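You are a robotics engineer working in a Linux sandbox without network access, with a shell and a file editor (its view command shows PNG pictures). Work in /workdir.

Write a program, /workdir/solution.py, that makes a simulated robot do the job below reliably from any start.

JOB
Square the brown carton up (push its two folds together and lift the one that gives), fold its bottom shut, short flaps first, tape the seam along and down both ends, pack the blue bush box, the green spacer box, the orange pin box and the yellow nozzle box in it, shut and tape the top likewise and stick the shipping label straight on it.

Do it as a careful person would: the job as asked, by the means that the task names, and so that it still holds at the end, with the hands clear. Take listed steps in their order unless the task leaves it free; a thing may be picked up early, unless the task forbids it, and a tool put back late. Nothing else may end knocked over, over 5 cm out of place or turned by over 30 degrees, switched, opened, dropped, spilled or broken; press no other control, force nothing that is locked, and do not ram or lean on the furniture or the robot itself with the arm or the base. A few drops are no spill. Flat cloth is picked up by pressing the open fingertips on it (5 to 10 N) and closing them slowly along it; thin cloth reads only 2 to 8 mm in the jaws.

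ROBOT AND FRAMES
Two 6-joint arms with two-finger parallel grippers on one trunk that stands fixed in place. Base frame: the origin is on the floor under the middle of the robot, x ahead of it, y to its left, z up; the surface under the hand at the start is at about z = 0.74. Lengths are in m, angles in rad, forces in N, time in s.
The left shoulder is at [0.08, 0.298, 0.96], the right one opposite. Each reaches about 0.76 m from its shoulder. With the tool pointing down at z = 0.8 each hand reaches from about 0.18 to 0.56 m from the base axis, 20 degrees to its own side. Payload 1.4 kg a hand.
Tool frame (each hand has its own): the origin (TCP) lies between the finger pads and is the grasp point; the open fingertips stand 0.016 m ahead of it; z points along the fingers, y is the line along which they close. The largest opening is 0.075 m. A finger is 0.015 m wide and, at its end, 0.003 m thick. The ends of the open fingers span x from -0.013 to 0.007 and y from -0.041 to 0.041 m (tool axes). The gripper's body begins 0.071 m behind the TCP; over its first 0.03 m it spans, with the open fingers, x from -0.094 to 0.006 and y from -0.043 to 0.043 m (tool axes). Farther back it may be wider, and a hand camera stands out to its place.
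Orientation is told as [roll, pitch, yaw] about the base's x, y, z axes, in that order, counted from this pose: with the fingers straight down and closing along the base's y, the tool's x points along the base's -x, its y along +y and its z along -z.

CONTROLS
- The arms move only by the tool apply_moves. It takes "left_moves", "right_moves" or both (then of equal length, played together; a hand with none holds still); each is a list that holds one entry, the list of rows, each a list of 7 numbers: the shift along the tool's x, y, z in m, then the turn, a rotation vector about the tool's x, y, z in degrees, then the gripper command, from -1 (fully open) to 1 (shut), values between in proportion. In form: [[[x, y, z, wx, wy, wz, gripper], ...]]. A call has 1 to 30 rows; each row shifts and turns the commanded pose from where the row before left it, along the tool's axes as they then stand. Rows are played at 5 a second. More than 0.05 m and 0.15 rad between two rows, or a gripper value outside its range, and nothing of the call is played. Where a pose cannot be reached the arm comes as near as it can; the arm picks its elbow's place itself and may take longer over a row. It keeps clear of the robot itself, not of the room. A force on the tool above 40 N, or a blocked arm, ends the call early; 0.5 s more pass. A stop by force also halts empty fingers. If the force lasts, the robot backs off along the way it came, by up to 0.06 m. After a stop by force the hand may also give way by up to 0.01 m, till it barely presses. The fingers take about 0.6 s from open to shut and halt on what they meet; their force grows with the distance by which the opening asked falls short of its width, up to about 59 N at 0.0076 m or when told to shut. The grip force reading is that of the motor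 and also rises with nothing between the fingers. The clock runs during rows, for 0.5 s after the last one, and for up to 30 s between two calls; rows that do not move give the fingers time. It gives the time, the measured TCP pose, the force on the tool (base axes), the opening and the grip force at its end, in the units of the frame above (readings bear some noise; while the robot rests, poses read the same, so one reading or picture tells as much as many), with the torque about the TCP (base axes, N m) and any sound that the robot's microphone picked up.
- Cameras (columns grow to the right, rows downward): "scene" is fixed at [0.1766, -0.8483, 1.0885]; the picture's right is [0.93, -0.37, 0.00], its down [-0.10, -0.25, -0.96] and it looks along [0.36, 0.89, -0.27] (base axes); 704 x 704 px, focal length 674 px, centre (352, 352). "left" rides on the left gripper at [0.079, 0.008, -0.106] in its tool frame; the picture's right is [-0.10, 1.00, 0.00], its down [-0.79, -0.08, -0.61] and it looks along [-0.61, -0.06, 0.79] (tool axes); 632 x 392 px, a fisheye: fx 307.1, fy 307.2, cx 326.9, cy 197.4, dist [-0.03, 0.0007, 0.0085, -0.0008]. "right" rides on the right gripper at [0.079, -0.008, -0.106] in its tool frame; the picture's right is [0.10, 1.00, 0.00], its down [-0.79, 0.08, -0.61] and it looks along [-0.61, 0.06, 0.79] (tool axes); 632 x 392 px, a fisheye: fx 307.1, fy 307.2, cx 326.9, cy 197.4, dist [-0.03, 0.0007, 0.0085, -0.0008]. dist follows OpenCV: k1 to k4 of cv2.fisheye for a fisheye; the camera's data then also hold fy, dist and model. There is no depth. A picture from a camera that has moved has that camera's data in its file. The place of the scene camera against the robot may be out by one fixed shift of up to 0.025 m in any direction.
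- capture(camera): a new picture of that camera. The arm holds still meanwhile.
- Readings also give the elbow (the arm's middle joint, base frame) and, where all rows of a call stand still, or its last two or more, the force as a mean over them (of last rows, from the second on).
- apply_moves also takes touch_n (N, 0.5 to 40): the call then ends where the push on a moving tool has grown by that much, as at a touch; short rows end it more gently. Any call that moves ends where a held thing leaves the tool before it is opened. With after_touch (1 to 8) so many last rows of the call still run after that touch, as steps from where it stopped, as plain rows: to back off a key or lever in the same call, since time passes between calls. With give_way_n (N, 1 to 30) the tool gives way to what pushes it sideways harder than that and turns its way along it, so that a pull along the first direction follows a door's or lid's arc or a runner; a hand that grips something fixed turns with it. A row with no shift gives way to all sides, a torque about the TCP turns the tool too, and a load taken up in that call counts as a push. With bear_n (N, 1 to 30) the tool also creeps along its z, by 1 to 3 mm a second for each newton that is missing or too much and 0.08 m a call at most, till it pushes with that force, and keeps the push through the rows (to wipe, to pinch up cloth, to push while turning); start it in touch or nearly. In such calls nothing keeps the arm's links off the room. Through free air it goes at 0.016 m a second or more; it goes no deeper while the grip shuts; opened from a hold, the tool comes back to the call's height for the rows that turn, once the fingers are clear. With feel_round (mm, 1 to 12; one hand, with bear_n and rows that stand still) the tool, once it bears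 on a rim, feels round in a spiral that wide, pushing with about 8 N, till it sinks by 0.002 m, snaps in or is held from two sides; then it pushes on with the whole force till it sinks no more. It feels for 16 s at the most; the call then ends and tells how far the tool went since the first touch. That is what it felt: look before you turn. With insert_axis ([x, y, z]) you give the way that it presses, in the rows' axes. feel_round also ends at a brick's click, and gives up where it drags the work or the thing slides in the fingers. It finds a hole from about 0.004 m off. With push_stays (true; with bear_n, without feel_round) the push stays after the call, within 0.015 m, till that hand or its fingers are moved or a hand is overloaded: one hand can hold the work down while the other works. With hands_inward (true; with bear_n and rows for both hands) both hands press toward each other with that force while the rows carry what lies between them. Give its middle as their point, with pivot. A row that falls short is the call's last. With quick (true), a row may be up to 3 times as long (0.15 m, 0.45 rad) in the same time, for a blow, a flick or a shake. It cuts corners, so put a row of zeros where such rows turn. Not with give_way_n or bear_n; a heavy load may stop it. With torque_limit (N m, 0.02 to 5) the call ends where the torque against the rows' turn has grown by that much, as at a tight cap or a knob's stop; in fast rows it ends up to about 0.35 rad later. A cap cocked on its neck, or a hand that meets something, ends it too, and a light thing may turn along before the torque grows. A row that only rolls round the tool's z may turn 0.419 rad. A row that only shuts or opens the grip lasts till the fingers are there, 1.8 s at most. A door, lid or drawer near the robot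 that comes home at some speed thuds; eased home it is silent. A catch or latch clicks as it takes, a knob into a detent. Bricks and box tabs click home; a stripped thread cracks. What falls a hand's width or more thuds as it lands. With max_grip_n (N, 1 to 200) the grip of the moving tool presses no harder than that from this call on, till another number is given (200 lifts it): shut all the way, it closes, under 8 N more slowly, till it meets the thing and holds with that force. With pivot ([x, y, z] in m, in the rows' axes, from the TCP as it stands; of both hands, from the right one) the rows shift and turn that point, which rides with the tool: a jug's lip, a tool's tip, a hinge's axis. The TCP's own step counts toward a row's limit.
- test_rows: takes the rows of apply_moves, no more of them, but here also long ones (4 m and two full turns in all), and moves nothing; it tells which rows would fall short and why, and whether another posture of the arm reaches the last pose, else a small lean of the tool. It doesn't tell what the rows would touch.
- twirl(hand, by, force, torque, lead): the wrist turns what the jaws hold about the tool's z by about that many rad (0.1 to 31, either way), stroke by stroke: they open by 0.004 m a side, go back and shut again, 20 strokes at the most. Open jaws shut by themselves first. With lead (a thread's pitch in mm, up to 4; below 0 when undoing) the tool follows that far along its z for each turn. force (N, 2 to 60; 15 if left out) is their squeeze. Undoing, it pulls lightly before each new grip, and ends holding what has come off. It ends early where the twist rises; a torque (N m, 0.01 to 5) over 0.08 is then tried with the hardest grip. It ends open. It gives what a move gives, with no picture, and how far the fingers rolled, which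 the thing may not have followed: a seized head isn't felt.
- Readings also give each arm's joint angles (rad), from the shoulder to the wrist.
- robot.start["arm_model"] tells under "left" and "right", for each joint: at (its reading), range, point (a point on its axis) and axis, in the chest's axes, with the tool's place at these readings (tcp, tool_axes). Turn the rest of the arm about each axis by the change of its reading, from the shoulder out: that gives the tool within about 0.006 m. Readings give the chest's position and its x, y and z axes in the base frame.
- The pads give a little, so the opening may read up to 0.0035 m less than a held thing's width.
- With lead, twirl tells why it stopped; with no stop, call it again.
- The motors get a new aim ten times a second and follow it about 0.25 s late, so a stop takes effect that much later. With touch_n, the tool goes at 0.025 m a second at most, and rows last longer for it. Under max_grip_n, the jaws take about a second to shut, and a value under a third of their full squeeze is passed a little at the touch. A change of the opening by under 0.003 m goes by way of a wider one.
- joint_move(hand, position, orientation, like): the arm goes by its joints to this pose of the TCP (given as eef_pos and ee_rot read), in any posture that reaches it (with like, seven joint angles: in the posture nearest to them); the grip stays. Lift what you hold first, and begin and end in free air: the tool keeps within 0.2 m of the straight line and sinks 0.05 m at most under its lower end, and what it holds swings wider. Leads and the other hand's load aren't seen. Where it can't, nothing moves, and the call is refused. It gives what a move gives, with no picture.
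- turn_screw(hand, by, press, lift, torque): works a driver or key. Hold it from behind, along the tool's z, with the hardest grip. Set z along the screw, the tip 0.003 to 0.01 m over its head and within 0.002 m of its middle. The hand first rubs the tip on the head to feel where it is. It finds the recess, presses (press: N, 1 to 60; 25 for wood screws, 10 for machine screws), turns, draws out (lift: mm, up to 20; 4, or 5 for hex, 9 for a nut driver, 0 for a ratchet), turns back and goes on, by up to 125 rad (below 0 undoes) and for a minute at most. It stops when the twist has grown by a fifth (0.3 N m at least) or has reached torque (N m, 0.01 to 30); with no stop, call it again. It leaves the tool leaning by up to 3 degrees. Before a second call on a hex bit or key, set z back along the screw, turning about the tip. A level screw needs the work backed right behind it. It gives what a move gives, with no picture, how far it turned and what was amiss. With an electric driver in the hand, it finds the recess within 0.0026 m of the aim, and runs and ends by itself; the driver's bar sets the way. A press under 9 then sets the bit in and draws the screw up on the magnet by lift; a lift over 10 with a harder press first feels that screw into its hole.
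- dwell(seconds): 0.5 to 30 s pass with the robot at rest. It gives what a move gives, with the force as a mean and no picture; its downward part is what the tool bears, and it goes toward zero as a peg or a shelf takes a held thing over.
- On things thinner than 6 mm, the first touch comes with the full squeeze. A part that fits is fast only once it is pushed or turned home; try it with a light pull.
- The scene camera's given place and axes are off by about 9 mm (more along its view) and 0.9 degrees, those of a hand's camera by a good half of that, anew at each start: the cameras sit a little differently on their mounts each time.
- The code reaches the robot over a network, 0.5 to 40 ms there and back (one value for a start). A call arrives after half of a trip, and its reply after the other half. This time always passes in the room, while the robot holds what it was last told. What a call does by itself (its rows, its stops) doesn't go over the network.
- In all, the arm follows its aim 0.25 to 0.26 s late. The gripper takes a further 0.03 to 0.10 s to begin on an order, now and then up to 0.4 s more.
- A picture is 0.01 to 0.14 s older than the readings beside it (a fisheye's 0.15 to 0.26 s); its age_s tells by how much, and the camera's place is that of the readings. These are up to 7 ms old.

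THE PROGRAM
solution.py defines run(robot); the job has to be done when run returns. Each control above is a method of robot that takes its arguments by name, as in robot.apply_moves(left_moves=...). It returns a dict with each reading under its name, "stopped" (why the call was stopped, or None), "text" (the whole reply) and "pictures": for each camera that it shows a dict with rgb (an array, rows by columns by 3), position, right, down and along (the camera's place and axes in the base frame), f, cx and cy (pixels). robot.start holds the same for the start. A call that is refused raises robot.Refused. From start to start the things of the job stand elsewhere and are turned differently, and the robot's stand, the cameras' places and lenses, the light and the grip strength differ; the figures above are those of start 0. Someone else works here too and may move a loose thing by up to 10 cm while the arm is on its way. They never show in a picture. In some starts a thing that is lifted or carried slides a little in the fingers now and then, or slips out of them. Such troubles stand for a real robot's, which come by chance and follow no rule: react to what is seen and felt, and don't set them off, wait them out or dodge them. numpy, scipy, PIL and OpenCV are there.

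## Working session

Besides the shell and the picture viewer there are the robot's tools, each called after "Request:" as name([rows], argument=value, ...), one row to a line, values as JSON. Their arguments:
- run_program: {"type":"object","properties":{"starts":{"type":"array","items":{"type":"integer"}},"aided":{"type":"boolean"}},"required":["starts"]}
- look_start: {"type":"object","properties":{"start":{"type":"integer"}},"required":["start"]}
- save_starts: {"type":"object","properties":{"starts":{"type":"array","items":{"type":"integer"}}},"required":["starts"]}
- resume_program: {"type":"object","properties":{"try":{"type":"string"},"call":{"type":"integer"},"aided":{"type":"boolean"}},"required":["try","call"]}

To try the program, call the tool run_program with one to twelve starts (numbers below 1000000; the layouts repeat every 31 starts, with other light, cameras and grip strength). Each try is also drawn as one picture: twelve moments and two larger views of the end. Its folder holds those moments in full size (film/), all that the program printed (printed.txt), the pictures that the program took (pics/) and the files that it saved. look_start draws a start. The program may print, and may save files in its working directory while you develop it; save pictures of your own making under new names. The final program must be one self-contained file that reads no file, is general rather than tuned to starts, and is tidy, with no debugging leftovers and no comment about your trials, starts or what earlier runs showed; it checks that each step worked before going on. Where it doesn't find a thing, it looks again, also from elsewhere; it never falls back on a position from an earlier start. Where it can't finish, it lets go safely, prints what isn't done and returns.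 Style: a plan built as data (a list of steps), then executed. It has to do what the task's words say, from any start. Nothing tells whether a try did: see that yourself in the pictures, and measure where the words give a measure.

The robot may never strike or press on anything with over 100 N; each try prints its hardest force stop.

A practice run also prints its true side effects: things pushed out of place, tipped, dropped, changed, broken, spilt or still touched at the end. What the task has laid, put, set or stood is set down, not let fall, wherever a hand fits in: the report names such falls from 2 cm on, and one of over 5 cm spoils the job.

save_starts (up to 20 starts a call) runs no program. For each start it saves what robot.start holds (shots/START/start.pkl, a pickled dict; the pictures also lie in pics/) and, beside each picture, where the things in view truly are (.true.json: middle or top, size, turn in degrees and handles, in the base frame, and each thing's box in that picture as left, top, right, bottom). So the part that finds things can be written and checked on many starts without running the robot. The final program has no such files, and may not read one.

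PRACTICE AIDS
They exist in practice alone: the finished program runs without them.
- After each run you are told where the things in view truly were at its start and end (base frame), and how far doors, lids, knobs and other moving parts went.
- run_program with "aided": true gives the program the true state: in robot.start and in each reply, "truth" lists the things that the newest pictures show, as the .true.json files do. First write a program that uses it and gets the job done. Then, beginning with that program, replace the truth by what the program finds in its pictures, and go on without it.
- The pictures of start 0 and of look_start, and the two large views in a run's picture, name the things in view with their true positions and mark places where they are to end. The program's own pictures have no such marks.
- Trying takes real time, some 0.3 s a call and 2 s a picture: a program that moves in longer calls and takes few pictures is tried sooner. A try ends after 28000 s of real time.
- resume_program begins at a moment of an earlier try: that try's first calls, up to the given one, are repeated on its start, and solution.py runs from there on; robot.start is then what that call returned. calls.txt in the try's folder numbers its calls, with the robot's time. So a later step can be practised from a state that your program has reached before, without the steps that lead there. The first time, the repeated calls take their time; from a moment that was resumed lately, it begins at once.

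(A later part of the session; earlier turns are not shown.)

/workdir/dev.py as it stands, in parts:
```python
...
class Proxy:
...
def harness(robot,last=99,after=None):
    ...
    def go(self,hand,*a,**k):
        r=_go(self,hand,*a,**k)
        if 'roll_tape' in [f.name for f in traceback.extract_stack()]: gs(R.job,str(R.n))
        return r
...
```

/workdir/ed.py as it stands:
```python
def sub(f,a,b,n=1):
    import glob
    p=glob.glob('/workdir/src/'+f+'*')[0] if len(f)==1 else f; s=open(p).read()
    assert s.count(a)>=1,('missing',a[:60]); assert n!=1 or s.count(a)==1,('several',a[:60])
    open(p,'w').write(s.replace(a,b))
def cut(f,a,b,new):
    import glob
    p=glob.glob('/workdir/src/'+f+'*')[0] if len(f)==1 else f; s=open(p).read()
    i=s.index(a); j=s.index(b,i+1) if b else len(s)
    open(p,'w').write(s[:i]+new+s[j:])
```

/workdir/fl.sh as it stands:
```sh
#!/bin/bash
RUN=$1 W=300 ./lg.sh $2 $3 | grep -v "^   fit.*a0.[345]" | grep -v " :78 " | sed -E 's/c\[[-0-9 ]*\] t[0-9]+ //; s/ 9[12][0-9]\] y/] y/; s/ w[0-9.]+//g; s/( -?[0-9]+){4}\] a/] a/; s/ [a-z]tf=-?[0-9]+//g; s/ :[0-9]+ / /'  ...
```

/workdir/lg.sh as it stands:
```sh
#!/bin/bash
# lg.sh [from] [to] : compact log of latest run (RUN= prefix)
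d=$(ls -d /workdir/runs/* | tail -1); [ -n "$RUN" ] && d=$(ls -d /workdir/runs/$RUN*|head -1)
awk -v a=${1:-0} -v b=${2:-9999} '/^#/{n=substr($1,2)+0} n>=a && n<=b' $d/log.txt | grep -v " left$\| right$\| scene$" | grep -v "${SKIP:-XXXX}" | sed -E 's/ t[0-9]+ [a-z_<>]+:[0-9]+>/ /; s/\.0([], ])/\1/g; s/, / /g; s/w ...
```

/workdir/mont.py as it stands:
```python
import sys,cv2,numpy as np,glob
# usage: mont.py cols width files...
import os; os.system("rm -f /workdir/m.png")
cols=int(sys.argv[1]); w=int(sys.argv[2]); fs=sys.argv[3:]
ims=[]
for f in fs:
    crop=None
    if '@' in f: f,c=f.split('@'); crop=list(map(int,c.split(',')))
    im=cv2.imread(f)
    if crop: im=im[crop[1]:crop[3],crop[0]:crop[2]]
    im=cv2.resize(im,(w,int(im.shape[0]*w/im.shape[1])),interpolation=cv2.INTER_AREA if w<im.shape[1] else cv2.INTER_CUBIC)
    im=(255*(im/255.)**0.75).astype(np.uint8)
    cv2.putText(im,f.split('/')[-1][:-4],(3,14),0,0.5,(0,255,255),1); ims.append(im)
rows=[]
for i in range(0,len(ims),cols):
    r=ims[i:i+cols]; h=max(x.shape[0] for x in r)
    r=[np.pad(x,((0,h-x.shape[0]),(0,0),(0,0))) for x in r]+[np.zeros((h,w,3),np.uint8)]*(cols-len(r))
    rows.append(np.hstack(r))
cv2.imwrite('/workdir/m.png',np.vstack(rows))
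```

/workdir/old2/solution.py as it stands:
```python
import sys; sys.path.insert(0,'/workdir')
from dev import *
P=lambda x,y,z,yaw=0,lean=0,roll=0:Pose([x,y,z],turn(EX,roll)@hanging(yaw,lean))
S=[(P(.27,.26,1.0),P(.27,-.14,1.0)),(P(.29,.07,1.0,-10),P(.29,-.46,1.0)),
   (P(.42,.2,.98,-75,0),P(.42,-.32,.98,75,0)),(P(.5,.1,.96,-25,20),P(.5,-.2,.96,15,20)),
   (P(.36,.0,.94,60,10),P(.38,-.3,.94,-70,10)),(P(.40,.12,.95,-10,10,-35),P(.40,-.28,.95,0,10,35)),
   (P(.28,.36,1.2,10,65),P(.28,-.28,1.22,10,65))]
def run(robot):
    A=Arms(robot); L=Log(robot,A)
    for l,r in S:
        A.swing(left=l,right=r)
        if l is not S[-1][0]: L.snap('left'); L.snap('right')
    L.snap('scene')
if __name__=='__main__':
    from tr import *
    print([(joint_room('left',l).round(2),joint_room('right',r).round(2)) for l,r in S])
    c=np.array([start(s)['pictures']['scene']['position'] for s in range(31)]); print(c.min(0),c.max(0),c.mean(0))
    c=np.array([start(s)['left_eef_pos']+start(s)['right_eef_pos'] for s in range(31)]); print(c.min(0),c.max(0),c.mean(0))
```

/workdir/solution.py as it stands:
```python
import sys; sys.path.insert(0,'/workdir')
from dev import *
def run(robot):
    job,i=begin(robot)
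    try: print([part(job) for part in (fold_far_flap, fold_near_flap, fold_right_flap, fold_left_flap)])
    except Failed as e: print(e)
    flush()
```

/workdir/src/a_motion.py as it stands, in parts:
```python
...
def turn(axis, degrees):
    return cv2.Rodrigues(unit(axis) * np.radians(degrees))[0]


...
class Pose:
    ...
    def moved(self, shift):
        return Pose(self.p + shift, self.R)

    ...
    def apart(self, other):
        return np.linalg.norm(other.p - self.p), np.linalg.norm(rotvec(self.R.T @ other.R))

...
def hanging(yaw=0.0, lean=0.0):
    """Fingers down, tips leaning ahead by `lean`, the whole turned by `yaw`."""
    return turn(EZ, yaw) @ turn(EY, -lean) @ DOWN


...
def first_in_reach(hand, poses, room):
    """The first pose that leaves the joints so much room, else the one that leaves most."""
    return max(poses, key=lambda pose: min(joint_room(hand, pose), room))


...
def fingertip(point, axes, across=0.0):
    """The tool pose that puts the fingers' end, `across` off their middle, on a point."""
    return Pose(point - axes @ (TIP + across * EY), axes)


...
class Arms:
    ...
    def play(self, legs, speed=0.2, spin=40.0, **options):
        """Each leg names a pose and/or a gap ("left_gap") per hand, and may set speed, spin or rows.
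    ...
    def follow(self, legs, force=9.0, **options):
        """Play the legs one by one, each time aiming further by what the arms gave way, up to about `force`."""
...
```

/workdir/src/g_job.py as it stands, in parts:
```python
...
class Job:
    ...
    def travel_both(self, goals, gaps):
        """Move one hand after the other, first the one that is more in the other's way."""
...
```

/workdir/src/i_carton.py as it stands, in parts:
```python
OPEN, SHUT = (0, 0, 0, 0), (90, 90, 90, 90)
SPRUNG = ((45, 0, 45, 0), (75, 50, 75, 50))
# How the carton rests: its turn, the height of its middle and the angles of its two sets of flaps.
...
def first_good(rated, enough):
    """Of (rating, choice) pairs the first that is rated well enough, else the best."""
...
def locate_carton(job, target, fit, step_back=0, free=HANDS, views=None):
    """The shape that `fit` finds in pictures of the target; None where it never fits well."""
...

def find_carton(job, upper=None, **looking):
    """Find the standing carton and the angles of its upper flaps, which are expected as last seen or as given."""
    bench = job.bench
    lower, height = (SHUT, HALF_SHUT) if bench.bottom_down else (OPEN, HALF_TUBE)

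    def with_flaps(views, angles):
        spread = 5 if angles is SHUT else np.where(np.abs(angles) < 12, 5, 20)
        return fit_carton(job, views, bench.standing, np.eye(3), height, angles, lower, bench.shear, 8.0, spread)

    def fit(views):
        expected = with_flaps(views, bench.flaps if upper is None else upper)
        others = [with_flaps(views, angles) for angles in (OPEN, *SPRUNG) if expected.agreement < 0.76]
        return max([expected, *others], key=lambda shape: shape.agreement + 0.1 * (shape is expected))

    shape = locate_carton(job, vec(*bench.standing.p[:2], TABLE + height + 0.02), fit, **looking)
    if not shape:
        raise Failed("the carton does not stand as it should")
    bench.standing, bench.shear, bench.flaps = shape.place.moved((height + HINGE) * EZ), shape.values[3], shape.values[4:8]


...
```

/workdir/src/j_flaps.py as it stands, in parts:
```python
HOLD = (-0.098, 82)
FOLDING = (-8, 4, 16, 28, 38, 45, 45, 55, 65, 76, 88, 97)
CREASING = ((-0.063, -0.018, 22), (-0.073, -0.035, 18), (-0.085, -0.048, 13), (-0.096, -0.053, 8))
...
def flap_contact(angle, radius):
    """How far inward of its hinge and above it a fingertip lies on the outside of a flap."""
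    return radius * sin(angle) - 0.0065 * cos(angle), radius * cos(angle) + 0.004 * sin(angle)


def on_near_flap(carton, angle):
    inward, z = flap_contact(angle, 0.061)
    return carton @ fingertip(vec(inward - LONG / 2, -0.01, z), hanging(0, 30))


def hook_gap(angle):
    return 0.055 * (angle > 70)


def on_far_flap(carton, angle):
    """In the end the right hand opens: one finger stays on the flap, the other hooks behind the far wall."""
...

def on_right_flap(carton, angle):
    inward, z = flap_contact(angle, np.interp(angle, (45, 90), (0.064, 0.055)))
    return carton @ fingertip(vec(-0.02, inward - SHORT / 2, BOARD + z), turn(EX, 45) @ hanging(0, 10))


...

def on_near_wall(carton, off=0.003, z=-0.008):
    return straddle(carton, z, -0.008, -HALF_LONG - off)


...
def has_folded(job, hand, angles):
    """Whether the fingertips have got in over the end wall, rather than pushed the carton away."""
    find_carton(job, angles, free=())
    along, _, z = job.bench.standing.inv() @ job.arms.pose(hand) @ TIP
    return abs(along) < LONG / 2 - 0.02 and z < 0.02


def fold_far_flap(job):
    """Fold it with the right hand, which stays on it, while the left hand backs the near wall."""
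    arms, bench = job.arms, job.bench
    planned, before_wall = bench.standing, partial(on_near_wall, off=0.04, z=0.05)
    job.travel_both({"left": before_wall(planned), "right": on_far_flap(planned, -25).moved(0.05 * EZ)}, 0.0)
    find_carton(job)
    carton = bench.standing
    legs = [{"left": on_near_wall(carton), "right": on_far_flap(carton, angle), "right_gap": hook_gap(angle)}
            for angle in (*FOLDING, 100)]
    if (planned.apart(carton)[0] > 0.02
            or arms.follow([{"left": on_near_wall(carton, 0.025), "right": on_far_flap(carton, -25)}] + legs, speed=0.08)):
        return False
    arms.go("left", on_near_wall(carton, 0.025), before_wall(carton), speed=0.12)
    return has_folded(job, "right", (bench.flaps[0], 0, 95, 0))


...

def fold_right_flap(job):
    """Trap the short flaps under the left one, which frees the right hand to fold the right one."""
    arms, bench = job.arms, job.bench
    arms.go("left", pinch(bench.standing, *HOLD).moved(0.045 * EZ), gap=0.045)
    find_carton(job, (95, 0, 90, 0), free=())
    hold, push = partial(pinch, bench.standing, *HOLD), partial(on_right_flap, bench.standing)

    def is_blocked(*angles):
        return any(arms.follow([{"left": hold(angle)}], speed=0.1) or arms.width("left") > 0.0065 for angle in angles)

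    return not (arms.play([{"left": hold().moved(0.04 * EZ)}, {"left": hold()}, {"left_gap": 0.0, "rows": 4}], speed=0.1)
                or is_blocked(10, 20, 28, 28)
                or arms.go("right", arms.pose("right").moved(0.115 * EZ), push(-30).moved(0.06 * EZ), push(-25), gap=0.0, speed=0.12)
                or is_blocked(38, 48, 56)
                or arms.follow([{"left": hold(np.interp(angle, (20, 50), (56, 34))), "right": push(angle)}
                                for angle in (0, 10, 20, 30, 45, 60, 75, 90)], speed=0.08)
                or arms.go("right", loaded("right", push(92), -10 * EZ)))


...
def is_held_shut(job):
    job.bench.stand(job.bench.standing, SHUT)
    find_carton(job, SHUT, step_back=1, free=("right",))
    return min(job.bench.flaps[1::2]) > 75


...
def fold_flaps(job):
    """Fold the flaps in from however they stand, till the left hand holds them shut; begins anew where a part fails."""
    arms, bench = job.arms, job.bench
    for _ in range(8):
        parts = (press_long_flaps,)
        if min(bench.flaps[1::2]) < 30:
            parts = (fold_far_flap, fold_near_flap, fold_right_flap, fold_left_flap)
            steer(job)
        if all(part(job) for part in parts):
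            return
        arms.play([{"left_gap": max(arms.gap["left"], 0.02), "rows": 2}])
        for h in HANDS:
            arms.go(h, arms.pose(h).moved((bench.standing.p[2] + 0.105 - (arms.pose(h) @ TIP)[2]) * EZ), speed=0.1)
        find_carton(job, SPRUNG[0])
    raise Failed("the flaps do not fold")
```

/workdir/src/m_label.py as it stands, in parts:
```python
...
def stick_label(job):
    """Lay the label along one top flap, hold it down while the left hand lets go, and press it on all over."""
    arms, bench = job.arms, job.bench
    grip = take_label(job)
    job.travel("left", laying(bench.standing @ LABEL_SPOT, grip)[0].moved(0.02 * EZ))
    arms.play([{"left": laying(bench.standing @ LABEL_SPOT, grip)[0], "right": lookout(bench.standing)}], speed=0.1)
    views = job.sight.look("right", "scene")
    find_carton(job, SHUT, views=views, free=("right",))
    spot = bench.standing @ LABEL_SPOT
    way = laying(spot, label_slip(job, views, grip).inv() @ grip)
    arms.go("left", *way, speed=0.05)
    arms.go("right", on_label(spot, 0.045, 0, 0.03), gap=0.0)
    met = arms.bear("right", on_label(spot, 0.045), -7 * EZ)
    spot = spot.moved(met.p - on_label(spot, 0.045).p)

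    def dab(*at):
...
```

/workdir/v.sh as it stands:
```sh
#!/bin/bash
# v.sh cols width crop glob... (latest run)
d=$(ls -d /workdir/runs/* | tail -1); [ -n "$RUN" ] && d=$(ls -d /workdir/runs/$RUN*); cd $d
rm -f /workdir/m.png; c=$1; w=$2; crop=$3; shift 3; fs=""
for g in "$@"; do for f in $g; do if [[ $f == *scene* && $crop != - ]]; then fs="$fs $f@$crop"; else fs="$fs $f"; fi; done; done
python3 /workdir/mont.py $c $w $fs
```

```bash
cd /workdir && grep -v " left$\| right$\| scene$" runs/087_start57/log.txt | head -12 | cut -c1-200; ls runs/087_start57/film | head -20; RUN=087 ./v.sh 3 560 - 'o14[2-4]*.png' 'o12[4-6]*.png'
```

```text
#122 t236 travel_both:93>travel:78 |l [307 2 982] F[0 -2 0] w0.0 c[420 -150 876] t90 rw=77
#123 t240 travel_both:93>travel:78 |r [586 -160 1036] F[0 0 1] w0.0 c[420 -150 876] t90 rw=77
   fit card [480 -84] [-29.0, 14.0, -1.0, 2.0, -2.0, 1.0, -1.0, -3.0, -1.0, 0.0] a0.95 n357
#127 t242 run:5>fold_far_flap:108 |l [333 -15 922] F[-1 1 2] w0.0 |r [603 -171 982] F[2 0 1] w0.0 c[420 -150 876] t90 rw=77
#128 t243 run:5>fold_far_flap:108 |l [353 -26 921] F[0 -2 -1] w0.0 |r [589 -163 988] F[0 0 -2] w0.0 c[421 -150 876] t90 rw=77
#129 t243 run:5>fold_far_flap:108 |l [352 -26 921] F[-1 2 0] w0.0 |r [580 -158 995] F[2 0 0] w0.0 c[421 -150 876] t90 rbf=3 rw=76
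#130 t244 run:5>fold_far_flap:108 |l [353 -26 921] F[-2 2 1] w0.0 |r [571 -152 994] F[9 -1 3] w0.0 c[421 -150 877] t90 rbf=9 rw=76
#131 t245 run:5>fold_far_flap:108 |l [351 -25 919] F[1 -2 0] w0.0 |r [564 -145 994] F[7 -2 4] w0.0 c[420 -148 877] t90 rbf=13 rw=76
#132 t246 run:5>fold_far_flap:108 |l [351 -24 919] F[-4 4 2] w0.0 |r [559 -141 993] F[1 -4 -1] w0.0 c[419 -148 878] t90 rbf=16 rw=76
#133 t247 run:5>fold_far_flap:108 |l [352 -24 919] F[-6 5 2] w0.0 |r [550 -137 987] F[12 -3 5] w0.0 c[419 -150 877] t90 bbf=-4 rbf=29 rw=78
#134 t248 run:5>fold_far_flap:108 |l [351 -24 919] F[-5 4 3] w0.0 |r [545 -137 984] F[4 -4 3] w0.0 c[418 -152 877] t90 bbf=-5 rbf=35 rw=79
#135 t248 run:5>fold_far_flap:108 |l [351 -24 919] F[-6 5 2] w0.0 |r [539 -133 978] F[6 -5 6] w0.0 c[419 -152 876] t90 bbf=-8 rbf=44 rw=80
00_232s.png
01_240s.png
02_240s.png
03_253s.png
04_254s.png
05_268s.png
06_268s.png
07_275s.png
08_288s.png
09_301s.png
10_301s.png
11_301s.png
```

View /workdir/m.png

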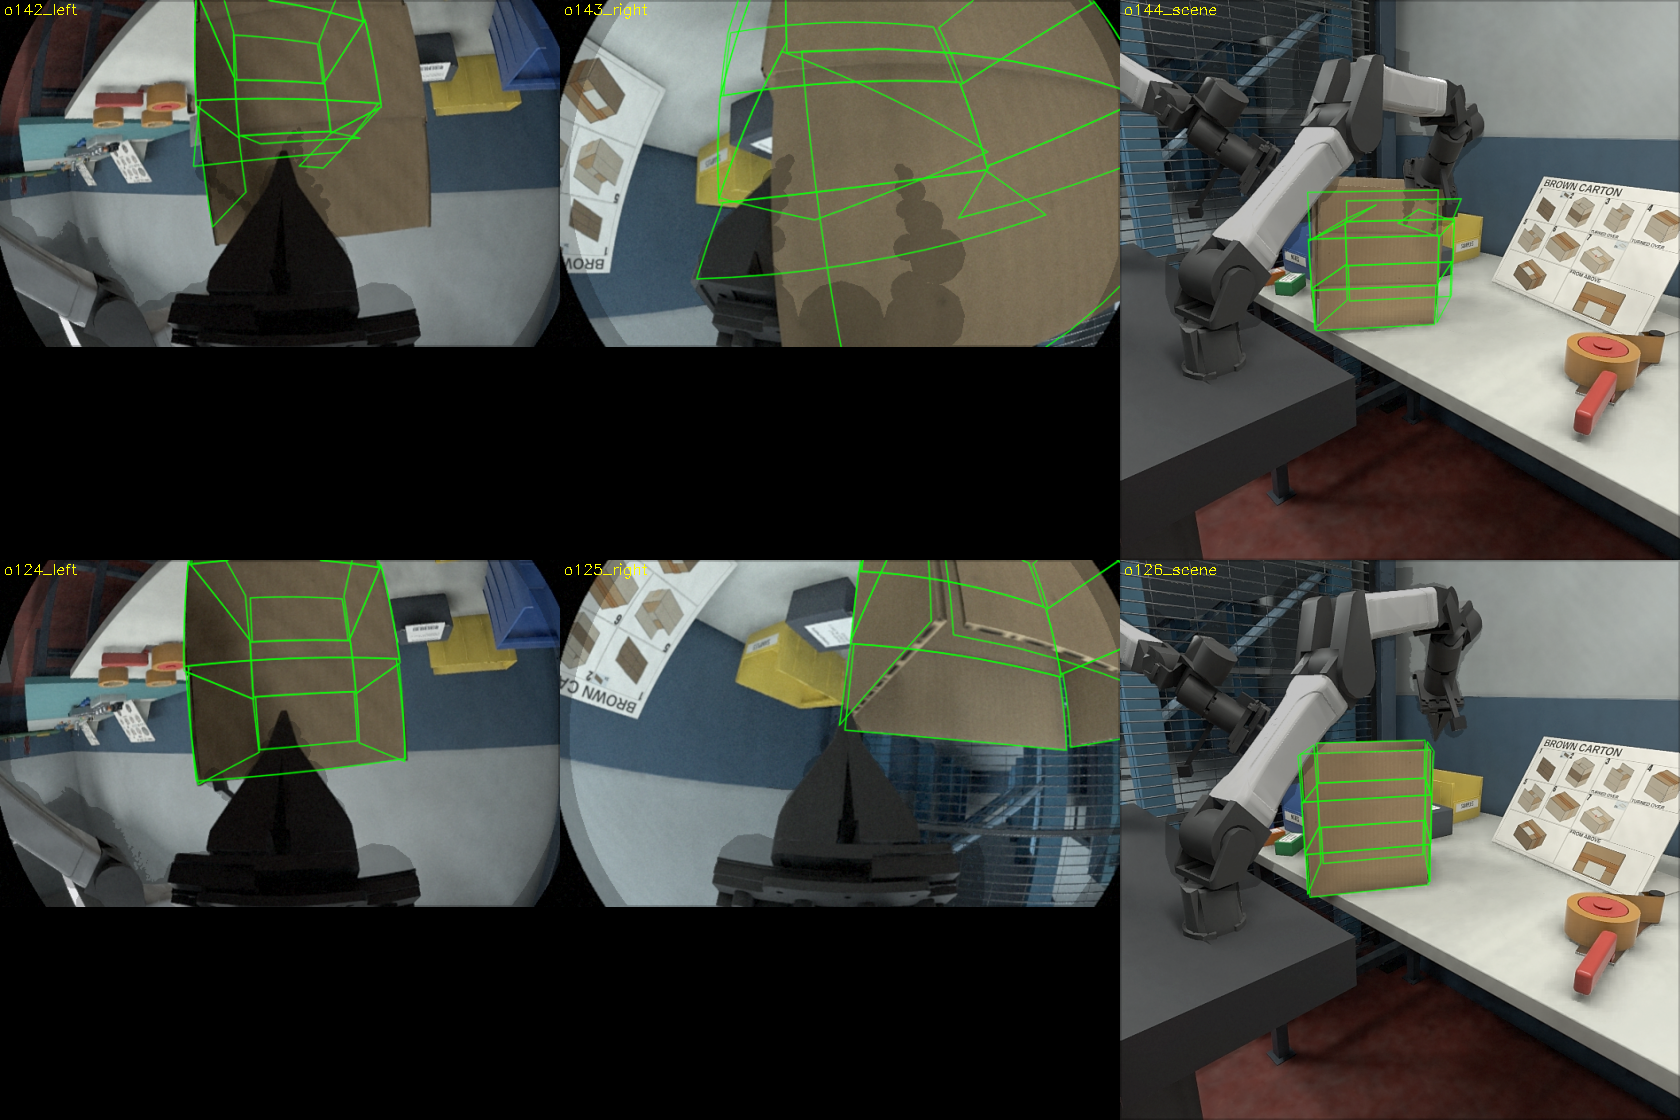

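```bash
cd /workdir && cat > e.py <<'E'
from ed import *
cut('j','def hook_gap','def on_right_flap','''def on_far_flap(carton, angle, radius=0.066):
    """The right fingertip ends near the hinge, where the flap presses on it hard enough to keep the carton from sliding."""
    inward, z = flap_contact(angle, np.interp(angle, (0, 45, 90), (radius - 0.004, radius, 0.04)))
    point, tilt = vec(LONG / 2 - inward, -0.008, z), turn(EY, np.interp(angle, (20, 70), (0, 6)))
    leans = np.arange(27, np.interp(angle, (30, 80), (50, 36)))
    return first_in_reach("right", [carton @ fingertip(point, tilt @ hanging(85, lean)) for lean in leans], 0.2)


''')
sub('j','vec(inward - LONG / 2, -0.01, z)','vec(inward - LONG / 2, -0.008, z)')
sub('j','FOLDING = (-8, 4, 16, 28, 38, 45, 45, 55, 65, 76, 88, 97)','FOLDING = (-8, 4, 16, 27, 36, 43, 46, 48, 56, 66, 77, 88, 100)')
sub('j',', gap=0.0, speed=0.12)',', speed=0.12)')
cut('j','def fold_far_flap','def fold_right_flap','''def break_near_flap(job):
    """Fold it once, while the right hand backs the far one near its hinge; it then springs back only half way."""
    arms, bench = job.arms, job.bench
    planned = bench.standing
    job.travel_both({"left": on_near_flap(planned, -30).moved(0.03 * EZ), "right": on_far_flap(planned, -25).moved(0.05 * EZ)}, 0.0)
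    find_carton(job)
    carton = bench.standing
    legs = [{"left": on_near_flap(carton, angle), "right": on_far_flap(carton, min(2 * angle, 8), 0.032)} for angle in (-25, *FOLDING)]
    if planned.apart(carton)[0] > 0.02 or arms.follow(legs, speed=0.08):
        return False
    arms.go("left", *(on_near_flap(carton, angle) for angle in (75, 50, 15)), speed=0.12)
    bench.flaps = (SPRING_BACK, *bench.flaps[1:])
    return True


def fold_far_flap(job):
    """Fold it with the right hand, which stays on it, while the left hand backs the near wall."""
    arms, bench = job.arms, job.bench
    planned, before_wall = bench.standing, partial(on_near_wall, off=0.04, z=0.05)
    arms.play([{"left": before_wall(planned), "right": on_far_flap(planned, -25).moved(0.03 * EZ)}], speed=0.12)
    find_carton(job)
    carton = bench.standing
    legs = [{"left": on_near_wall(carton, 0.025 if angle < -10 else 0.003), "right": on_far_flap(carton, angle)}
            for angle in (-25, *FOLDING)]
    if planned.apart(carton)[0] > 0.025 or arms.follow(legs, speed=0.08):
        return False
    arms.go("left", on_near_wall(carton, 0.025), before_wall(carton), speed=0.12)
    return has_folded(job, "right", (bench.flaps[0], 0, 95, 0))


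def crease_near_flap(job):
    """Bend it right in, so that it stays down, while the right hand holds the carton by the far one."""
    arms, carton = job.arms, job.bench.standing
    over = [{"left": on_near_flap(carton, angle)} for angle in (0, 25, 45, 58, 70, 83, 96)]
    if arms.follow(over, speed=0.08) or not has_folded(job, "left", (90, 0, 90, 0)):
        return False
    down = [{"left": job.bench.standing @ fingertip(vec(along, 0.005, z), hanging(0, lean))} for along, z, lean in CREASING]
    return not (arms.follow(down + [{**down[-1], "rows": 30}], 5.0, speed=0.08)
                or arms.play(down[::-1] + [{"left": on_near_flap(carton, 96).moved(carton.R @ vec(-0.015, 0.02, 0.11))}], speed=0.1))


''')
sub('j','(fold_far_flap, fold_near_flap, fold_right_flap, fold_left_flap)','(break_near_flap, fold_far_flap, crease_near_flap, fold_right_flap, fold_left_flap)')
sub('j','def on_near_wall(carton, off=0.003, z=-0.008)','def on_near_wall(carton, off, z=-0.008)')
sub('j','find_carton(job, SPRUNG[0])','find_carton(job, *SPRUNG, step_back=1)')
sub('j','find_carton(job, SHUT, step_back=1','find_carton(job, SHUT, SPRUNG[-1], step_back=1')
sub('k','find_carton(job, SHUT, views','find_carton(job, SHUT, SPRUNG[-1], views')
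sub('i','SPRUNG = ((45, 0, 45, 0), (75, 50, 75, 50))','SPRING_BACK = 50\nSPRUNG = (*product((0, SPRING_BACK), (0,), repeat=2), (75, SPRING_BACK) * 2)')
sub('i','def find_carton(job, upper=None, **looking):','def find_carton(job, *guesses, **looking):')
sub('i','expected as last seen or as given.','expected as last seen or as in one of the guesses.')
cut('i','        expected = with_flaps','    shape = locate_carton(job, vec(*bench.standing','''        shapes = (with_flaps(views, angles) for angles in guesses or [bench.flaps])
        return first_good(((shape.agreement, shape) for shape in shapes), 0.65 if SHUT in guesses else 1)[1]

''')
E
python3 e.py; sed -i 's/fold_far_flap, fold_near_flap/break_near_flap, fold_far_flap, crease_near_flap/' solution.py
```

```text
(no output)
```

Request:
resume_program(try="083_start57", call=121, aided=true)

```text
start 57: the program ran to its end; ended at 313 s after 60 calls; force stops 1, the hardest at 40 N; side effects: pk carton left bottom is still touched; pk carton back bottom is still touched; picture: runs/088_start57/film.png
truly, at the start (base frame, m): brown carton middle [0.48, -0.205, 0.742], turned -75.0 degrees; blue bush box middle [0.457, 0.002, 0.759], turned 176.0 degrees; brown carton inside top [0.437, -0.217, 0.828], turned -75.0 degrees; green spacer box middle [0.43, 0.169, 0.757], turned -56.0 degrees; orange pin box middle [0.633, -0.02, 0.755], turned 93.0 degrees; yellow nozzle box middle [0.604, 0.108, 0.758], turned 130.0 degrees; shipping label middle [0.746, 0.049, 0.815], turned -97.0 degrees; brown carton left bottom flap middle [0.384, -0.194, 0.749], turned to 0.0 degrees (shut 90.0, open 0.0); brown carton front bottom flap middle [0.389, -0.229, 0.742], turned to 0.0 degrees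 (shut 90.0, open 0.0); brown carton left wall middle [0.471, -0.171, 0.749], turned to 2.0 degrees (shut 90.0, open 0.0); brown carton back bottom flap middle [0.433, -0.394, 0.752], turned to 0.0 degrees (shut 90.0, open 0.0); brown carton left top flap middle [0.558, -0.148, 0.749], turned to 0.0 degrees (shut 90.0, open 0.0); brown carton front top flap middle [0.57, -0.181, 0.742], turned to 0.0 degrees (shut 90.0, open 0.0); brown carton back wall middle [0.524, -0.369, 0.752], turned to 178.0 degrees (shut 90.0, open 0.0); brown carton right bottom flap middle [0.446, -0.426, 0.745], turned to -0.0 degrees (shut 90.0, open 0.0); brown carton back top flap middle [0.614, -0.345, 0.752], turned to 0.0 degrees (shut 90.0, open 0.0)
truly, at the end (base frame, m): brown carton middle [0.37, -0.253, 0.879], turned 13.0 degrees; blue bush box middle [0.422, 0.335, 0.759], turned -91.0 degrees; green spacer box middle [0.43, 0.169, 0.757], turned -56.0 degrees; orange pin box middle [0.419, 0.259, 0.755], turned 89.0 degrees; yellow nozzle box middle [0.508, 0.122, 0.758], turned 89.0 degrees; shipping label middle [0.746, 0.049, 0.815], turned -97.0 degrees; brown carton back bottom flap middle [0.41, -0.069, 0.936], turned to 0.9 degrees (shut 90.0, open 0.0); brown carton back wall middle [0.434, -0.095, 0.849], turned to 121.8 degrees (shut 90.0, open 0.0); brown carton left bottom flap middle [0.259, -0.173, 0.921], turned to -4.1 degrees (shut 90.0, open 0.0); brown carton left wall middle [0.285, -0.199, 0.839], turned to 58.2 degrees (shut 90.0, open 0.0); brown carton back top flap middle [0.443, -0.072, 0.78], turned to -77.6 degrees (shut 90.0, open 0.0); brown carton front bottom flap middle [0.345, -0.226, 0.965], turned to 1.4 degrees (shut 90.0, open 0.0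); brown carton right bottom flap middle [0.495, -0.124, 0.972], turned to -1.1 degrees (shut 90.0, open 0.0); brown carton right wall middle [0.518, -0.148, 0.889], turned to 58.2 degrees (shut 90.0, open 0.0); brown carton left top flap middle [0.306, -0.223, 0.755], turned to -4.0 degrees (shut 90.0, open 0.0); brown carton front top flap middle [0.393, -0.273, 0.79], turned to 8.0 degrees (shut 90.0, open 0.0)
truly, parts that move: brown carton left bottom flap turns from 90 (shut) to 0 (open) degrees: 0 at the start, -4.1 to 14.5 on the way, -4.1 at the end; brown carton front bottom flap turns from 90 (shut) to 0 (open) degrees: 0 at the start, -10.7 to 1.4 on the way, 1.4 at the end; brown carton left wall turns from 90 (shut) to 0 (open) degrees: 2 at the start, 2 to 77.3 on the way, 58.2 at the end; brown carton back bottom flap turns from 90 (shut) to 0 (open) degrees: 0 at the start, -11.6 to 1.4 on the way, 0.9 at the end; brown carton left top flap turns from 90 (shut) to 0 (open) degrees: 0 at the start, -11.4 to 0 on the way, -4 at the end; brown carton front top flap turns from 90 (shut) to 0 (open) degrees: 0 at the start, -0.9 to 22.4 on the way, 8 at the end; brown carton back wall turns from 90 (shut) to 0 (open) degrees: 178 at the start, 102.7 to 178 on the way, 121.8 at the end; brown carton right bottom flap turns from 90 (shut) to 0 (open) degrees: -0 at the start, -1.2 to 13.5 on the way, -1.1 at the end
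from 083_start57/state_05_121_233.2.pk 0.0007
  NOTE #146 t258 run:5>crease_near_flap:127 left hand out of reach, approached as far as the arm can: row 6 (row 6: the arm would meet the other arm; short by 0.004 m and 0.0
  NOTE #158 t276 is_blocked:142><genexpr>:142 stopped in row 2 (left hand): the force on the tool passed its limit at 40 N (the readings are from after the stop); the commanded
  NOTE #176 t307 go_and_see:112>travel:78 right hand out of reach, approached as far as the arm can: row 15 (row 15: the arm would meet the robot's body; short by 0.02 m an
  NOTE #178 t309 go_and_see:112>travel:78 right hand out of reach, approached as far as the arm can: row 3 (row 3: the arm would meet the robot's body; short by 0.006 m and
  NOTE #180 t312 go_and_see:112>travel:78 right hand out of reach, approached as far as the arm can: row 3 (row 3: the arm would meet the robot's body; short by 0.005 m and
the right arm is held up on its way
```

```bash
cd /workdir && ./fl.sh 088 122 220 | sed -E 's/\|([lr]) \[([-0-9 ]*)\]/\1\2/g'
```

```text
   fit card [479 -84] [-29 13 -1 1 -1 1] a0.91 n377
#127 l334 -18 988 F[-2 2 -1] r598 -163 962 F[-6 -1 10] rw=77
#128 l348 -26 994 F[-1 2 -1] r590 -159 962 F[-3 -1 7] rbf=4 rw=77
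#129 l357 -31 994 F[-4 4 -1] r579 -159 960 F[9 0 5] lbf=8 rbf=10 rw=77
#130 l368 -34 992 F[-7 4 0] r576 -160 960 F[0 -2 -2] lbf=12 rbf=13 rw=76
#131 l378 -40 988 F[-5 5 2] r578 -158 964 F[1 -2 -1] bbf=-3 fbf=-3 lbf=13 rbf=14 rw=69
#132 l386 -45 986 F[-1 -2 5] r580 -157 966 F[-1 -3 -2] bbf=-4 fbf=-4 lbf=13 rbf=13 rw=63
#133 l392 -50 982 F[-4 3 0] r581 -155 966 F[8 -1 2] bbf=-5 fbf=-5 lbf=13 rbf=13 rw=58
#134 l395 -52 978 F[-4 1 4] r581 -156 965 F[-3 -3 -2] bbf=-6 fbf=-6 lbf=13 rbf=13 rw=57
#135 l396 -52 976 F[-6 4 0] r580 -156 967 F[10 -2 5] bbf=-6 fbf=-6 lbf=13 rbf=13 rw=56
#136 l402 -56 970 F[-7 5 1] r580 -156 966 F[8 -2 5] bbf=-6 fbf=-7 lbf=14 rbf=13 rw=53
#137 l409 -61 962 F[-9 8 3] r580 -156 965 F[4 -3 1] in[424 -101] y-8 bbf=-8 fbf=-8 lbf=14 rbf=13 rw=48
#138 l414 -64 955 F[-9 6 5] r579 -156 965 F[7 -2 2] in[419 -102] y-6 bbf=-8 fbf=-9 lbf=14 rbf=13 rw=44
#139 l418 -68 948 F[-6 3 11] r574 -156 964 F[9 -1 3] in[416 -96] y-4 bbf=-9 fbf=-10 lbf=14 rbf=13 rw=39
#140 l422 -70 940 F[-9 3 18] r574 -156 964 F[1 -2 1] bbf=-12 fbf=-11 lbf=14 rbf=13 rw=36
#141 l370 -40 993 F[4 -3 2] fbf=-3 rbf=4 rw=52
#142 l318 -12 981 F[2 -3 2] r601 -171 1018 F[-6 0 -2] rw=62
   fit card [456 -102] [-5 27 50 -0 1 -2] a0.85 n383
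#146 l320 -96 996 F[-1 2 0] rw=63left hand out of reach approached as far as the arm can: row 6 (row 6: the arm would meet the other arm; short by
#147 l364 -13 1039 F[1 -3 1] rw=68
#151 l384 -15 1016 F[-2 2 8] rw=71
#152 <genexpr>:142 l384 -26 1014 F[-2 4 13] rw=70
#153 <genexpr>:142 l381 -38 1008 F[0 3 18] rw=69
#154 <genexpr>:142 l380 -44 1007 F[-1 5 24] rw=67
#155 <genexpr>:142 l380 -47 1006 F[0 4 25] rw=67
#156 r434 -226 992 F[0 0 0] rw=67
#157 <genexpr>:142 l381 -58 1004 F[0 2 29] in[436 -123] y-2 rw=66
#158 <genexpr>:142 l382 -63 1018 F[-1 3 10] in[438 -124] y-3 rw=68stopped in row 2 (left hand): the force on the tool passed its limit at 40 N (th
#159 l368 -67 1039 F[-1 3 -2] in[415 -127] y7 rw=65
#160 l381 -62 992 F[1 -3 4] in[409 -127] y6 rw=66
#161 l364 -57 965 F[0 3 3] in[389 -129] y5 rw=68
#162 l369 -77 966 F[0 -2 5] in[383 -135] y12 rw=63
#163 l370 -89 965 F[-2 4 10] in[378 -139] y15 lbf=2 rw=60
#164 l371 -95 963 F[-3 6 15] in[375 -141] y17 rw=58
#165 l368 -100 958 F[-4 5 22] in[369 -145] y19 rw=56
#166 l368 -100 950 F[-5 6 23] in[369 -146] y20 rw=56
#167 l369 -101 949 F[-5 2 26] in[369 -146] y20 rw=55
#168 l369 -102 948 F[-5 2 27] in[368 -147] y21 rw=55
#169 l370 -110 946 F[-3 2 26] in[367 -150] y23 lbf=3 rw=53
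#170 l365 -109 943 F[-3 -1 24] in[364 -150] y22 lbf=3 rw=53
#171 r440 -181 997 F[0 0 -1] in[336 -147 887] y23 rw=46
#177 r231 -234 1079 F[-1 0 -2] lbf=-4 rw=58
#179 r228 -243 1080 F[0 -1 -3] lbf=-4 rw=58
#181 r228 -249 1080 F[0 2 -2] lbf=-4 rw=58
```

```bash
cd /workdir && cat > solution.py <<'E'
import sys; sys.path.insert(0,'/workdir')
from dev import *
def run(robot): harness(robot,last=5)
E
ls runs/083_start57/state_02* runs/083_start55/state_02*
```

```text
runs/083_start55/state_02_68_140.0.pk
runs/083_start57/state_02_52_106.8.pk
```

Request:
run_program(starts=[57,46,36], aided=true)

```text
start 57: the program ran to its end; ended at 456 s after 300 calls; force stops 0; side effects: none; picture: runs/089_start57/film.png
truly, at the start (base frame, m): brown carton middle [0.48, -0.205, 0.742], turned -75.0 degrees; blue bush box middle [0.457, 0.002, 0.759], turned 176.0 degrees; brown carton inside top [0.437, -0.217, 0.828], turned -75.0 degrees; green spacer box middle [0.43, 0.169, 0.757], turned -56.0 degrees; orange pin box middle [0.633, -0.02, 0.755], turned 93.0 degrees; yellow nozzle box middle [0.604, 0.108, 0.758], turned 130.0 degrees; shipping label middle [0.746, 0.049, 0.815], turned -97.0 degrees; brown carton left bottom flap middle [0.384, -0.194, 0.749], turned to 0.0 degrees (shut 90.0, open 0.0); brown carton front bottom flap middle [0.389, -0.229, 0.742], turned to 0.0 degrees (shut 90.0, open 0.0); brown carton left wall middle [0.471, -0.171, 0.749], turned to 2.0 degrees (shut 90.0, open 0.0); brown carton back bottom flap middle [0.433, -0.394, 0.752], turned to 0.0 degrees (shut 90.0, open 0.0); brown carton left top flap middle [0.558, -0.148, 0.749], turned to 0.0 degrees (shut 90.0, open 0.0); brown carton front top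 flap middle [0.57, -0.181, 0.742], turned to 0.0 degrees (shut 90.0, open 0.0); brown carton back wall middle [0.524, -0.369, 0.752], turned to 178.0 degrees (shut 90.0, open 0.0); brown carton right bottom flap middle [0.446, -0.426, 0.745], turned to -0.0 degrees (shut 90.0, open 0.0); brown carton back top flap middle [0.614, -0.345, 0.752], turned to 0.0 degrees (shut 90.0, open 0.0)
truly, at the end (base frame, m): brown carton middle [0.545, -0.098, 0.876], turned 16.0 degrees; blue bush box middle [0.417, 0.336, 0.759], turned -91.0 degrees; brown carton inside top [0.522, -0.014, 0.921], turned 16.0 degrees; green spacer box middle [0.43, 0.169, 0.757], turned -56.0 degrees; orange pin box middle [0.417, 0.262, 0.755], turned 89.0 degrees; yellow nozzle box middle [0.508, 0.123, 0.758], turned 89.0 degrees; shipping label middle [0.746, 0.049, 0.815], turned -97.0 degrees; brown carton left bottom flap middle [0.443, -0.045, 0.966], turned to 1.3 degrees (shut 90.0, open 0.0); brown carton back bottom flap middle [0.573, 0.073, 0.97], turned to 0.2 degrees (shut 90.0, open 0.0); brown carton front bottom flap middle [0.547, -0.104, 0.97], turned to -8.1 degrees (shut 90.0, open 0.0); brown carton left wall middle [0.442, -0.044, 0.876], turned to 64.4 degrees (shut 90.0, open 0.0); brown carton back wall middle [0.573, 0.073, 0.876], turned to 115.6 degrees (shut 90.0, open 0.0); brown carton right bottom flap middle [0.676, 0.02, 0.966], turned to 1.1 degrees (shut 90.0, open 0.0); brown carton left top flap middle [0.442, -0.044, 0.787], turned to 0.7 degrees (shut 90.0, open 0.0); brown carton right wall middle [0.677, 0.02, 0.876], turned to 64.4 degrees (shut 90.0, open 0.0); brown carton back top flap middle [0.573, 0.073, 0.783], turned to 0.7 degrees (shut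 90.0, open 0.0)
truly, parts that move: brown carton left bottom flap turns from 90 (shut) to 0 (open) degrees: 0 at the start, 0 to 14.7 on the way, 1.3 at the end; brown carton front bottom flap turns from 90 (shut) to 0 (open) degrees: 0 at the start, -29.6 to 0.9 on the way, -8.1 at the end; brown carton left wall turns from 90 (shut) to 0 (open) degrees: 2 at the start, 2 to 135 on the way, 64.4 at the end; brown carton back bottom flap turns from 90 (shut) to 0 (open) degrees: 0 at the start, -13.2 to 0.9 on the way, 0.2 at the end; brown carton left top flap turns from 90 (shut) to 0 (open) degrees: 0 at the start, 0 to 0.7 on the way, 0.7 at the end; brown carton front top flap turns from 90 (shut) to 0 (open) degrees: 0 at the start, -6.8 to 0.6 on the way, -3.7 at the end; brown carton back wall turns from 90 (shut) to 0 (open) degrees: 178 at the start, 45 to 178 on the way, 115.6 at the end; brown carton right bottom flap turns from 90 (shut) to 0 (open) degrees: -0 at the start, -0.1 to 14.3 on the way, 1.1 at the end
0#21 1#55 2#104 3#124 4#135 FAILED 5 #300 the carton does not stand as it should

start 46: the program ran to its end; ended at 673 s after 448 calls; force stops 0; side effects: none; picture: runs/089_start46/film.png
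truly, at the start (base frame, m): blue bush box middle [0.354, -0.008, 0.759], turned -120.0 degrees; brown carton inside top [0.388, -0.197, 0.828], turned -103.0 degrees; green spacer box middle [0.332, 0.185, 0.757], turned 149.0 degrees; orange pin box middle [0.475, -0.022, 0.755], turned -163.0 degrees; yellow nozzle box middle [0.459, 0.117, 0.758], turned -89.0 degrees; shipping label middle [0.633, 0.049, 0.815], turned -123.0 degrees; brown carton left bottom flap middle [0.351, -0.153, 0.749], turned to 0.0 degrees (shut 90.0, open 0.0); brown carton front bottom flap middle [0.34, -0.186, 0.742], turned to 0.0 degrees (shut 90.0, open 0.0); brown carton left wall middle [0.439, -0.173, 0.749], turned to 2.0 degrees (shut 90.0, open 0.0); brown carton back bottom flap middle [0.302, -0.352, 0.752], turned to 0.0 degrees (shut 90.0, open 0.0); brown carton left top flap middle [0.527, -0.193, 0.749], turned to 0.0 degrees (shut 90.0, open 0.0); brown carton front top flap middle [0.523, -0.228, 0.742], turned to 0.0 degrees (shut 90.0, open 0.0); brown carton back wall middle [0.393, -0.373, 0.752], turned to 178.0 degrees (shut 90.0, open 0.0); brown carton right bottom flap middle [0.298, -0.387, 0.745], turned to -0.0 degrees (shut 90.0, open 0.0); brown carton right wall middle [0.385, -0.407, 0.745], turned to 2.0 degrees (shut 90.0, open 0.0); brown carton back top flap middle [0.485, -0.394, 0.752], turned to 0.0 degrees (shut 90.0, open 0.0)
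truly, at the end (base frame, m): brown carton middle [0.289, -0.158, 0.876], turned -27.0 degrees; blue bush box middle [0.321, 0.331, 0.759], turned -152.0 degrees; green spacer box middle [0.332, 0.185, 0.757], turned 149.0 degrees; orange pin box middle [0.341, 0.099, 0.755], turned -91.0 degrees; yellow nozzle box middle [0.459, 0.117, 0.758], turned -89.0 degrees; shipping label middle [0.633, 0.049, 0.815], turned -123.0 degrees; brown carton front bottom flap middle [0.289, -0.159, 0.97], turned to -1.3 degrees (shut 90.0, open 0.0); brown carton left bottom flap middle [0.245, -0.044, 0.966], turned to 3.0 degrees (shut 90.0, open 0.0); brown carton back bottom flap middle [0.414, -0.037, 0.97], turned to -0.1 degrees (shut 90.0, open 0.0); brown carton left wall middle [0.243, -0.042, 0.876], turned to 70.5 degrees (shut 90.0, open 0.0); brown carton back wall middle [0.414, -0.037, 0.876], turned to 109.5 degrees (shut 90.0, open 0.0); brown carton front top flap middle [0.289, -0.158, 0.783], turned to 0.5 degrees (shut 90.0, open 0.0); brown carton right bottom flap middle [0.457, -0.15, 0.966], turned to 5.5 degrees (shut 90.0, open 0.0); brown carton left top flap middle [0.243, -0.042, 0.787], turned to 0.0 degrees (shut 90.0, open 0.0); brown carton right wall middle [0.46, -0.153, 0.876], turned to 70.5 degrees (shut 90.0, open 0.0); brown carton back top flap middle [0.413, -0.038, 0.783], turned to 0.6 degrees (shut 90.0, open 0.0)
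truly, parts that move: brown carton left bottom flap turns from 90 (shut) to 0 (open) degrees: 0 at the start, 0 to 17 on the way, 3 at the end; brown carton front bottom flap turns from 90 (shut) to 0 (open) degrees: 0 at the start, -12.7 to 1.9 on the way, -1.3 at the end; brown carton left wall turns from 90 (shut) to 0 (open) degrees: 2 at the start, 2 to 135 on the way, 70.5 at the end; brown carton back bottom flap turns from 90 (shut) to 0 (open) degrees: 0 at the start, -14.9 to 0.8 on the way, -0.1 at the end; brown carton left top flap turns from 90 (shut) to 0 (open) degrees: 0 at the start, 0 to 0 on the way, 0 at the end; brown carton front top flap turns from 90 (shut) to 0 (open) degrees: 0 at the start, -0.6 to 1.1 on the way, 0.5 at the end; brown carton back wall turns from 90 (shut) to 0 (open) degrees: 178 at the start, 45 to 178 on the way, 109.5 at the end; brown carton right bottom flap turns from 90 (shut) to 0 (open) degrees: -0 at the start, -0 to 16.5 on the way, 5.5 at the end
0#21 1#42 2#71 3#92 4#103 FAILED 5 #448 the flaps do not fold

start 36: the program ran to its end; ended at 430 s after 305 calls; force stops 0; side effects: pk carton right bottom is still touched; pk carton front bottom is still touched; picture: runs/089_start36/film.png
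truly, at the start (base frame, m): brown carton middle [0.5, -0.195, 0.742], turned -90.0 degrees; blue bush box middle [0.452, -0.017, 0.759], turned -3.0 degrees; brown carton inside top [0.455, -0.195, 0.828], turned -90.0 degrees; green spacer box middle [0.413, 0.096, 0.757], turned 31.0 degrees; orange pin box middle [0.572, 0.027, 0.755], turned 97.0 degrees; yellow nozzle box middle [0.515, 0.095, 0.758], turned -87.0 degrees; shipping label middle [0.67, 0.055, 0.815], turned -90.0 degrees; brown carton front bottom flap middle [0.406, -0.195, 0.742], turned to 0.0 degrees (shut 90.0, open 0.0); brown carton left bottom flap middle [0.41, -0.16, 0.749], turned to 0.0 degrees (shut 90.0, open 0.0); brown carton back bottom flap middle [0.406, -0.365, 0.752], turned to 0.0 degrees (shut 90.0, open 0.0); brown carton left wall middle [0.5, -0.16, 0.749], turned to 2.0 degrees (shut 90.0, open 0.0); brown carton right bottom flap middle [0.41, -0.4, 0.745], turned to -0.0 degrees (shut 90.0, open 0.0); brown carton back wall middle [0.5, -0.365, 0.752], turned to 178.0 degrees (shut 90.0, open 0.0); brown carton right wall middle [0.5, -0.4, 0.745], turned to 2.0 degrees (shut 90.0, open 0.0); brown carton left top flap middle [0.59, -0.16, 0.749], turned to 0.0 degrees (shut 90.0, open 0.0); brown carton front top flap middle [0.594, -0.195, 0.742], turned to 0.0 degrees (shut 90.0, open 0.0)
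truly, at the end (base frame, m): brown carton middle [0.375, -0.187, 0.872], turned 8.0 degrees; blue bush box middle [0.367, 0.339, 0.759], turned 90.0 degrees; green spacer box middle [0.413, 0.096, 0.757], turned 31.0 degrees; orange pin box middle [0.368, 0.265, 0.755], turned 90.0 degrees; yellow nozzle box middle [0.515, 0.095, 0.758], turned -87.0 degrees; shipping label middle [0.67, 0.055, 0.815], turned -90.0 degrees; brown carton left bottom flap middle [0.257, -0.118, 0.964], turned to 1.4 degrees (shut 90.0, open 0.0); brown carton right bottom flap middle [0.481, -0.086, 0.961], turned to 22.6 degrees (shut 90.0, open 0.0); brown carton left wall middle [0.256, -0.116, 0.874], turned to 80.6 degrees (shut 90.0, open 0.0); brown carton right wall middle [0.498, -0.084, 0.874], turned to 80.6 degrees (shut 90.0, open 0.0); brown carton front bottom flap middle [0.376, -0.196, 0.965], turned to -9.2 degrees (shut 90.0, open 0.0); brown carton back bottom flap middle [0.379, -0.013, 0.97], turned to -3.8 degrees (shut 90.0, open 0.0); brown carton right top flap middle [0.5, -0.082, 0.784], turned to -4.2 degrees (shut 90.0, open 0.0); brown carton left top flap middle [0.256, -0.114, 0.784], turned to 0.0 degrees (shut 90.0, open 0.0); brown carton back wall middle [0.379, -0.013, 0.876], turned to 99.4 degrees (shut 90.0, open 0.0); brown carton front top flap middle [0.376, -0.199, 0.781], turned to -20.5 degrees (shut 90.0, open 0.0)
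truly, parts that move: brown carton front bottom flap turns from 90 (shut) to 0 (open) degrees: 0 at the start, -10.4 to 1 on the way, -9.2 at the end; brown carton left bottom flap turns from 90 (shut) to 0 (open) degrees: 0 at the start, -0.1 to 14.7 on the way, 1.4 at the end; brown carton back bottom flap turns from 90 (shut) to 0 (open) degrees: 0 at the start, -16.6 to 1 on the way, -3.8 at the end; brown carton left wall turns from 90 (shut) to 0 (open) degrees: 2 at the start, 2 to 135 on the way, 80.6 at the end; brown carton right bottom flap turns from 90 (shut) to 0 (open) degrees: -0 at the start, -0 to 38 on the way, 22.6 at the end; brown carton back wall turns from 90 (shut) to 0 (open) degrees: 178 at the start, 45 to 178 on the way, 99.4 at the end; brown carton right wall turns from 90 (shut) to 0 (open) degrees: 2 at the start, 2 to 135 on the way, 80.6 at the end; brown carton left top flap turns from 90 (shut) to 0 (open) degrees: 0 at the start, 0 to 0 on the way, 0 at the end
0#21 1#42 2#71 3#90 4#101 FAILED 5 #305 the carton does not stand as it should
```

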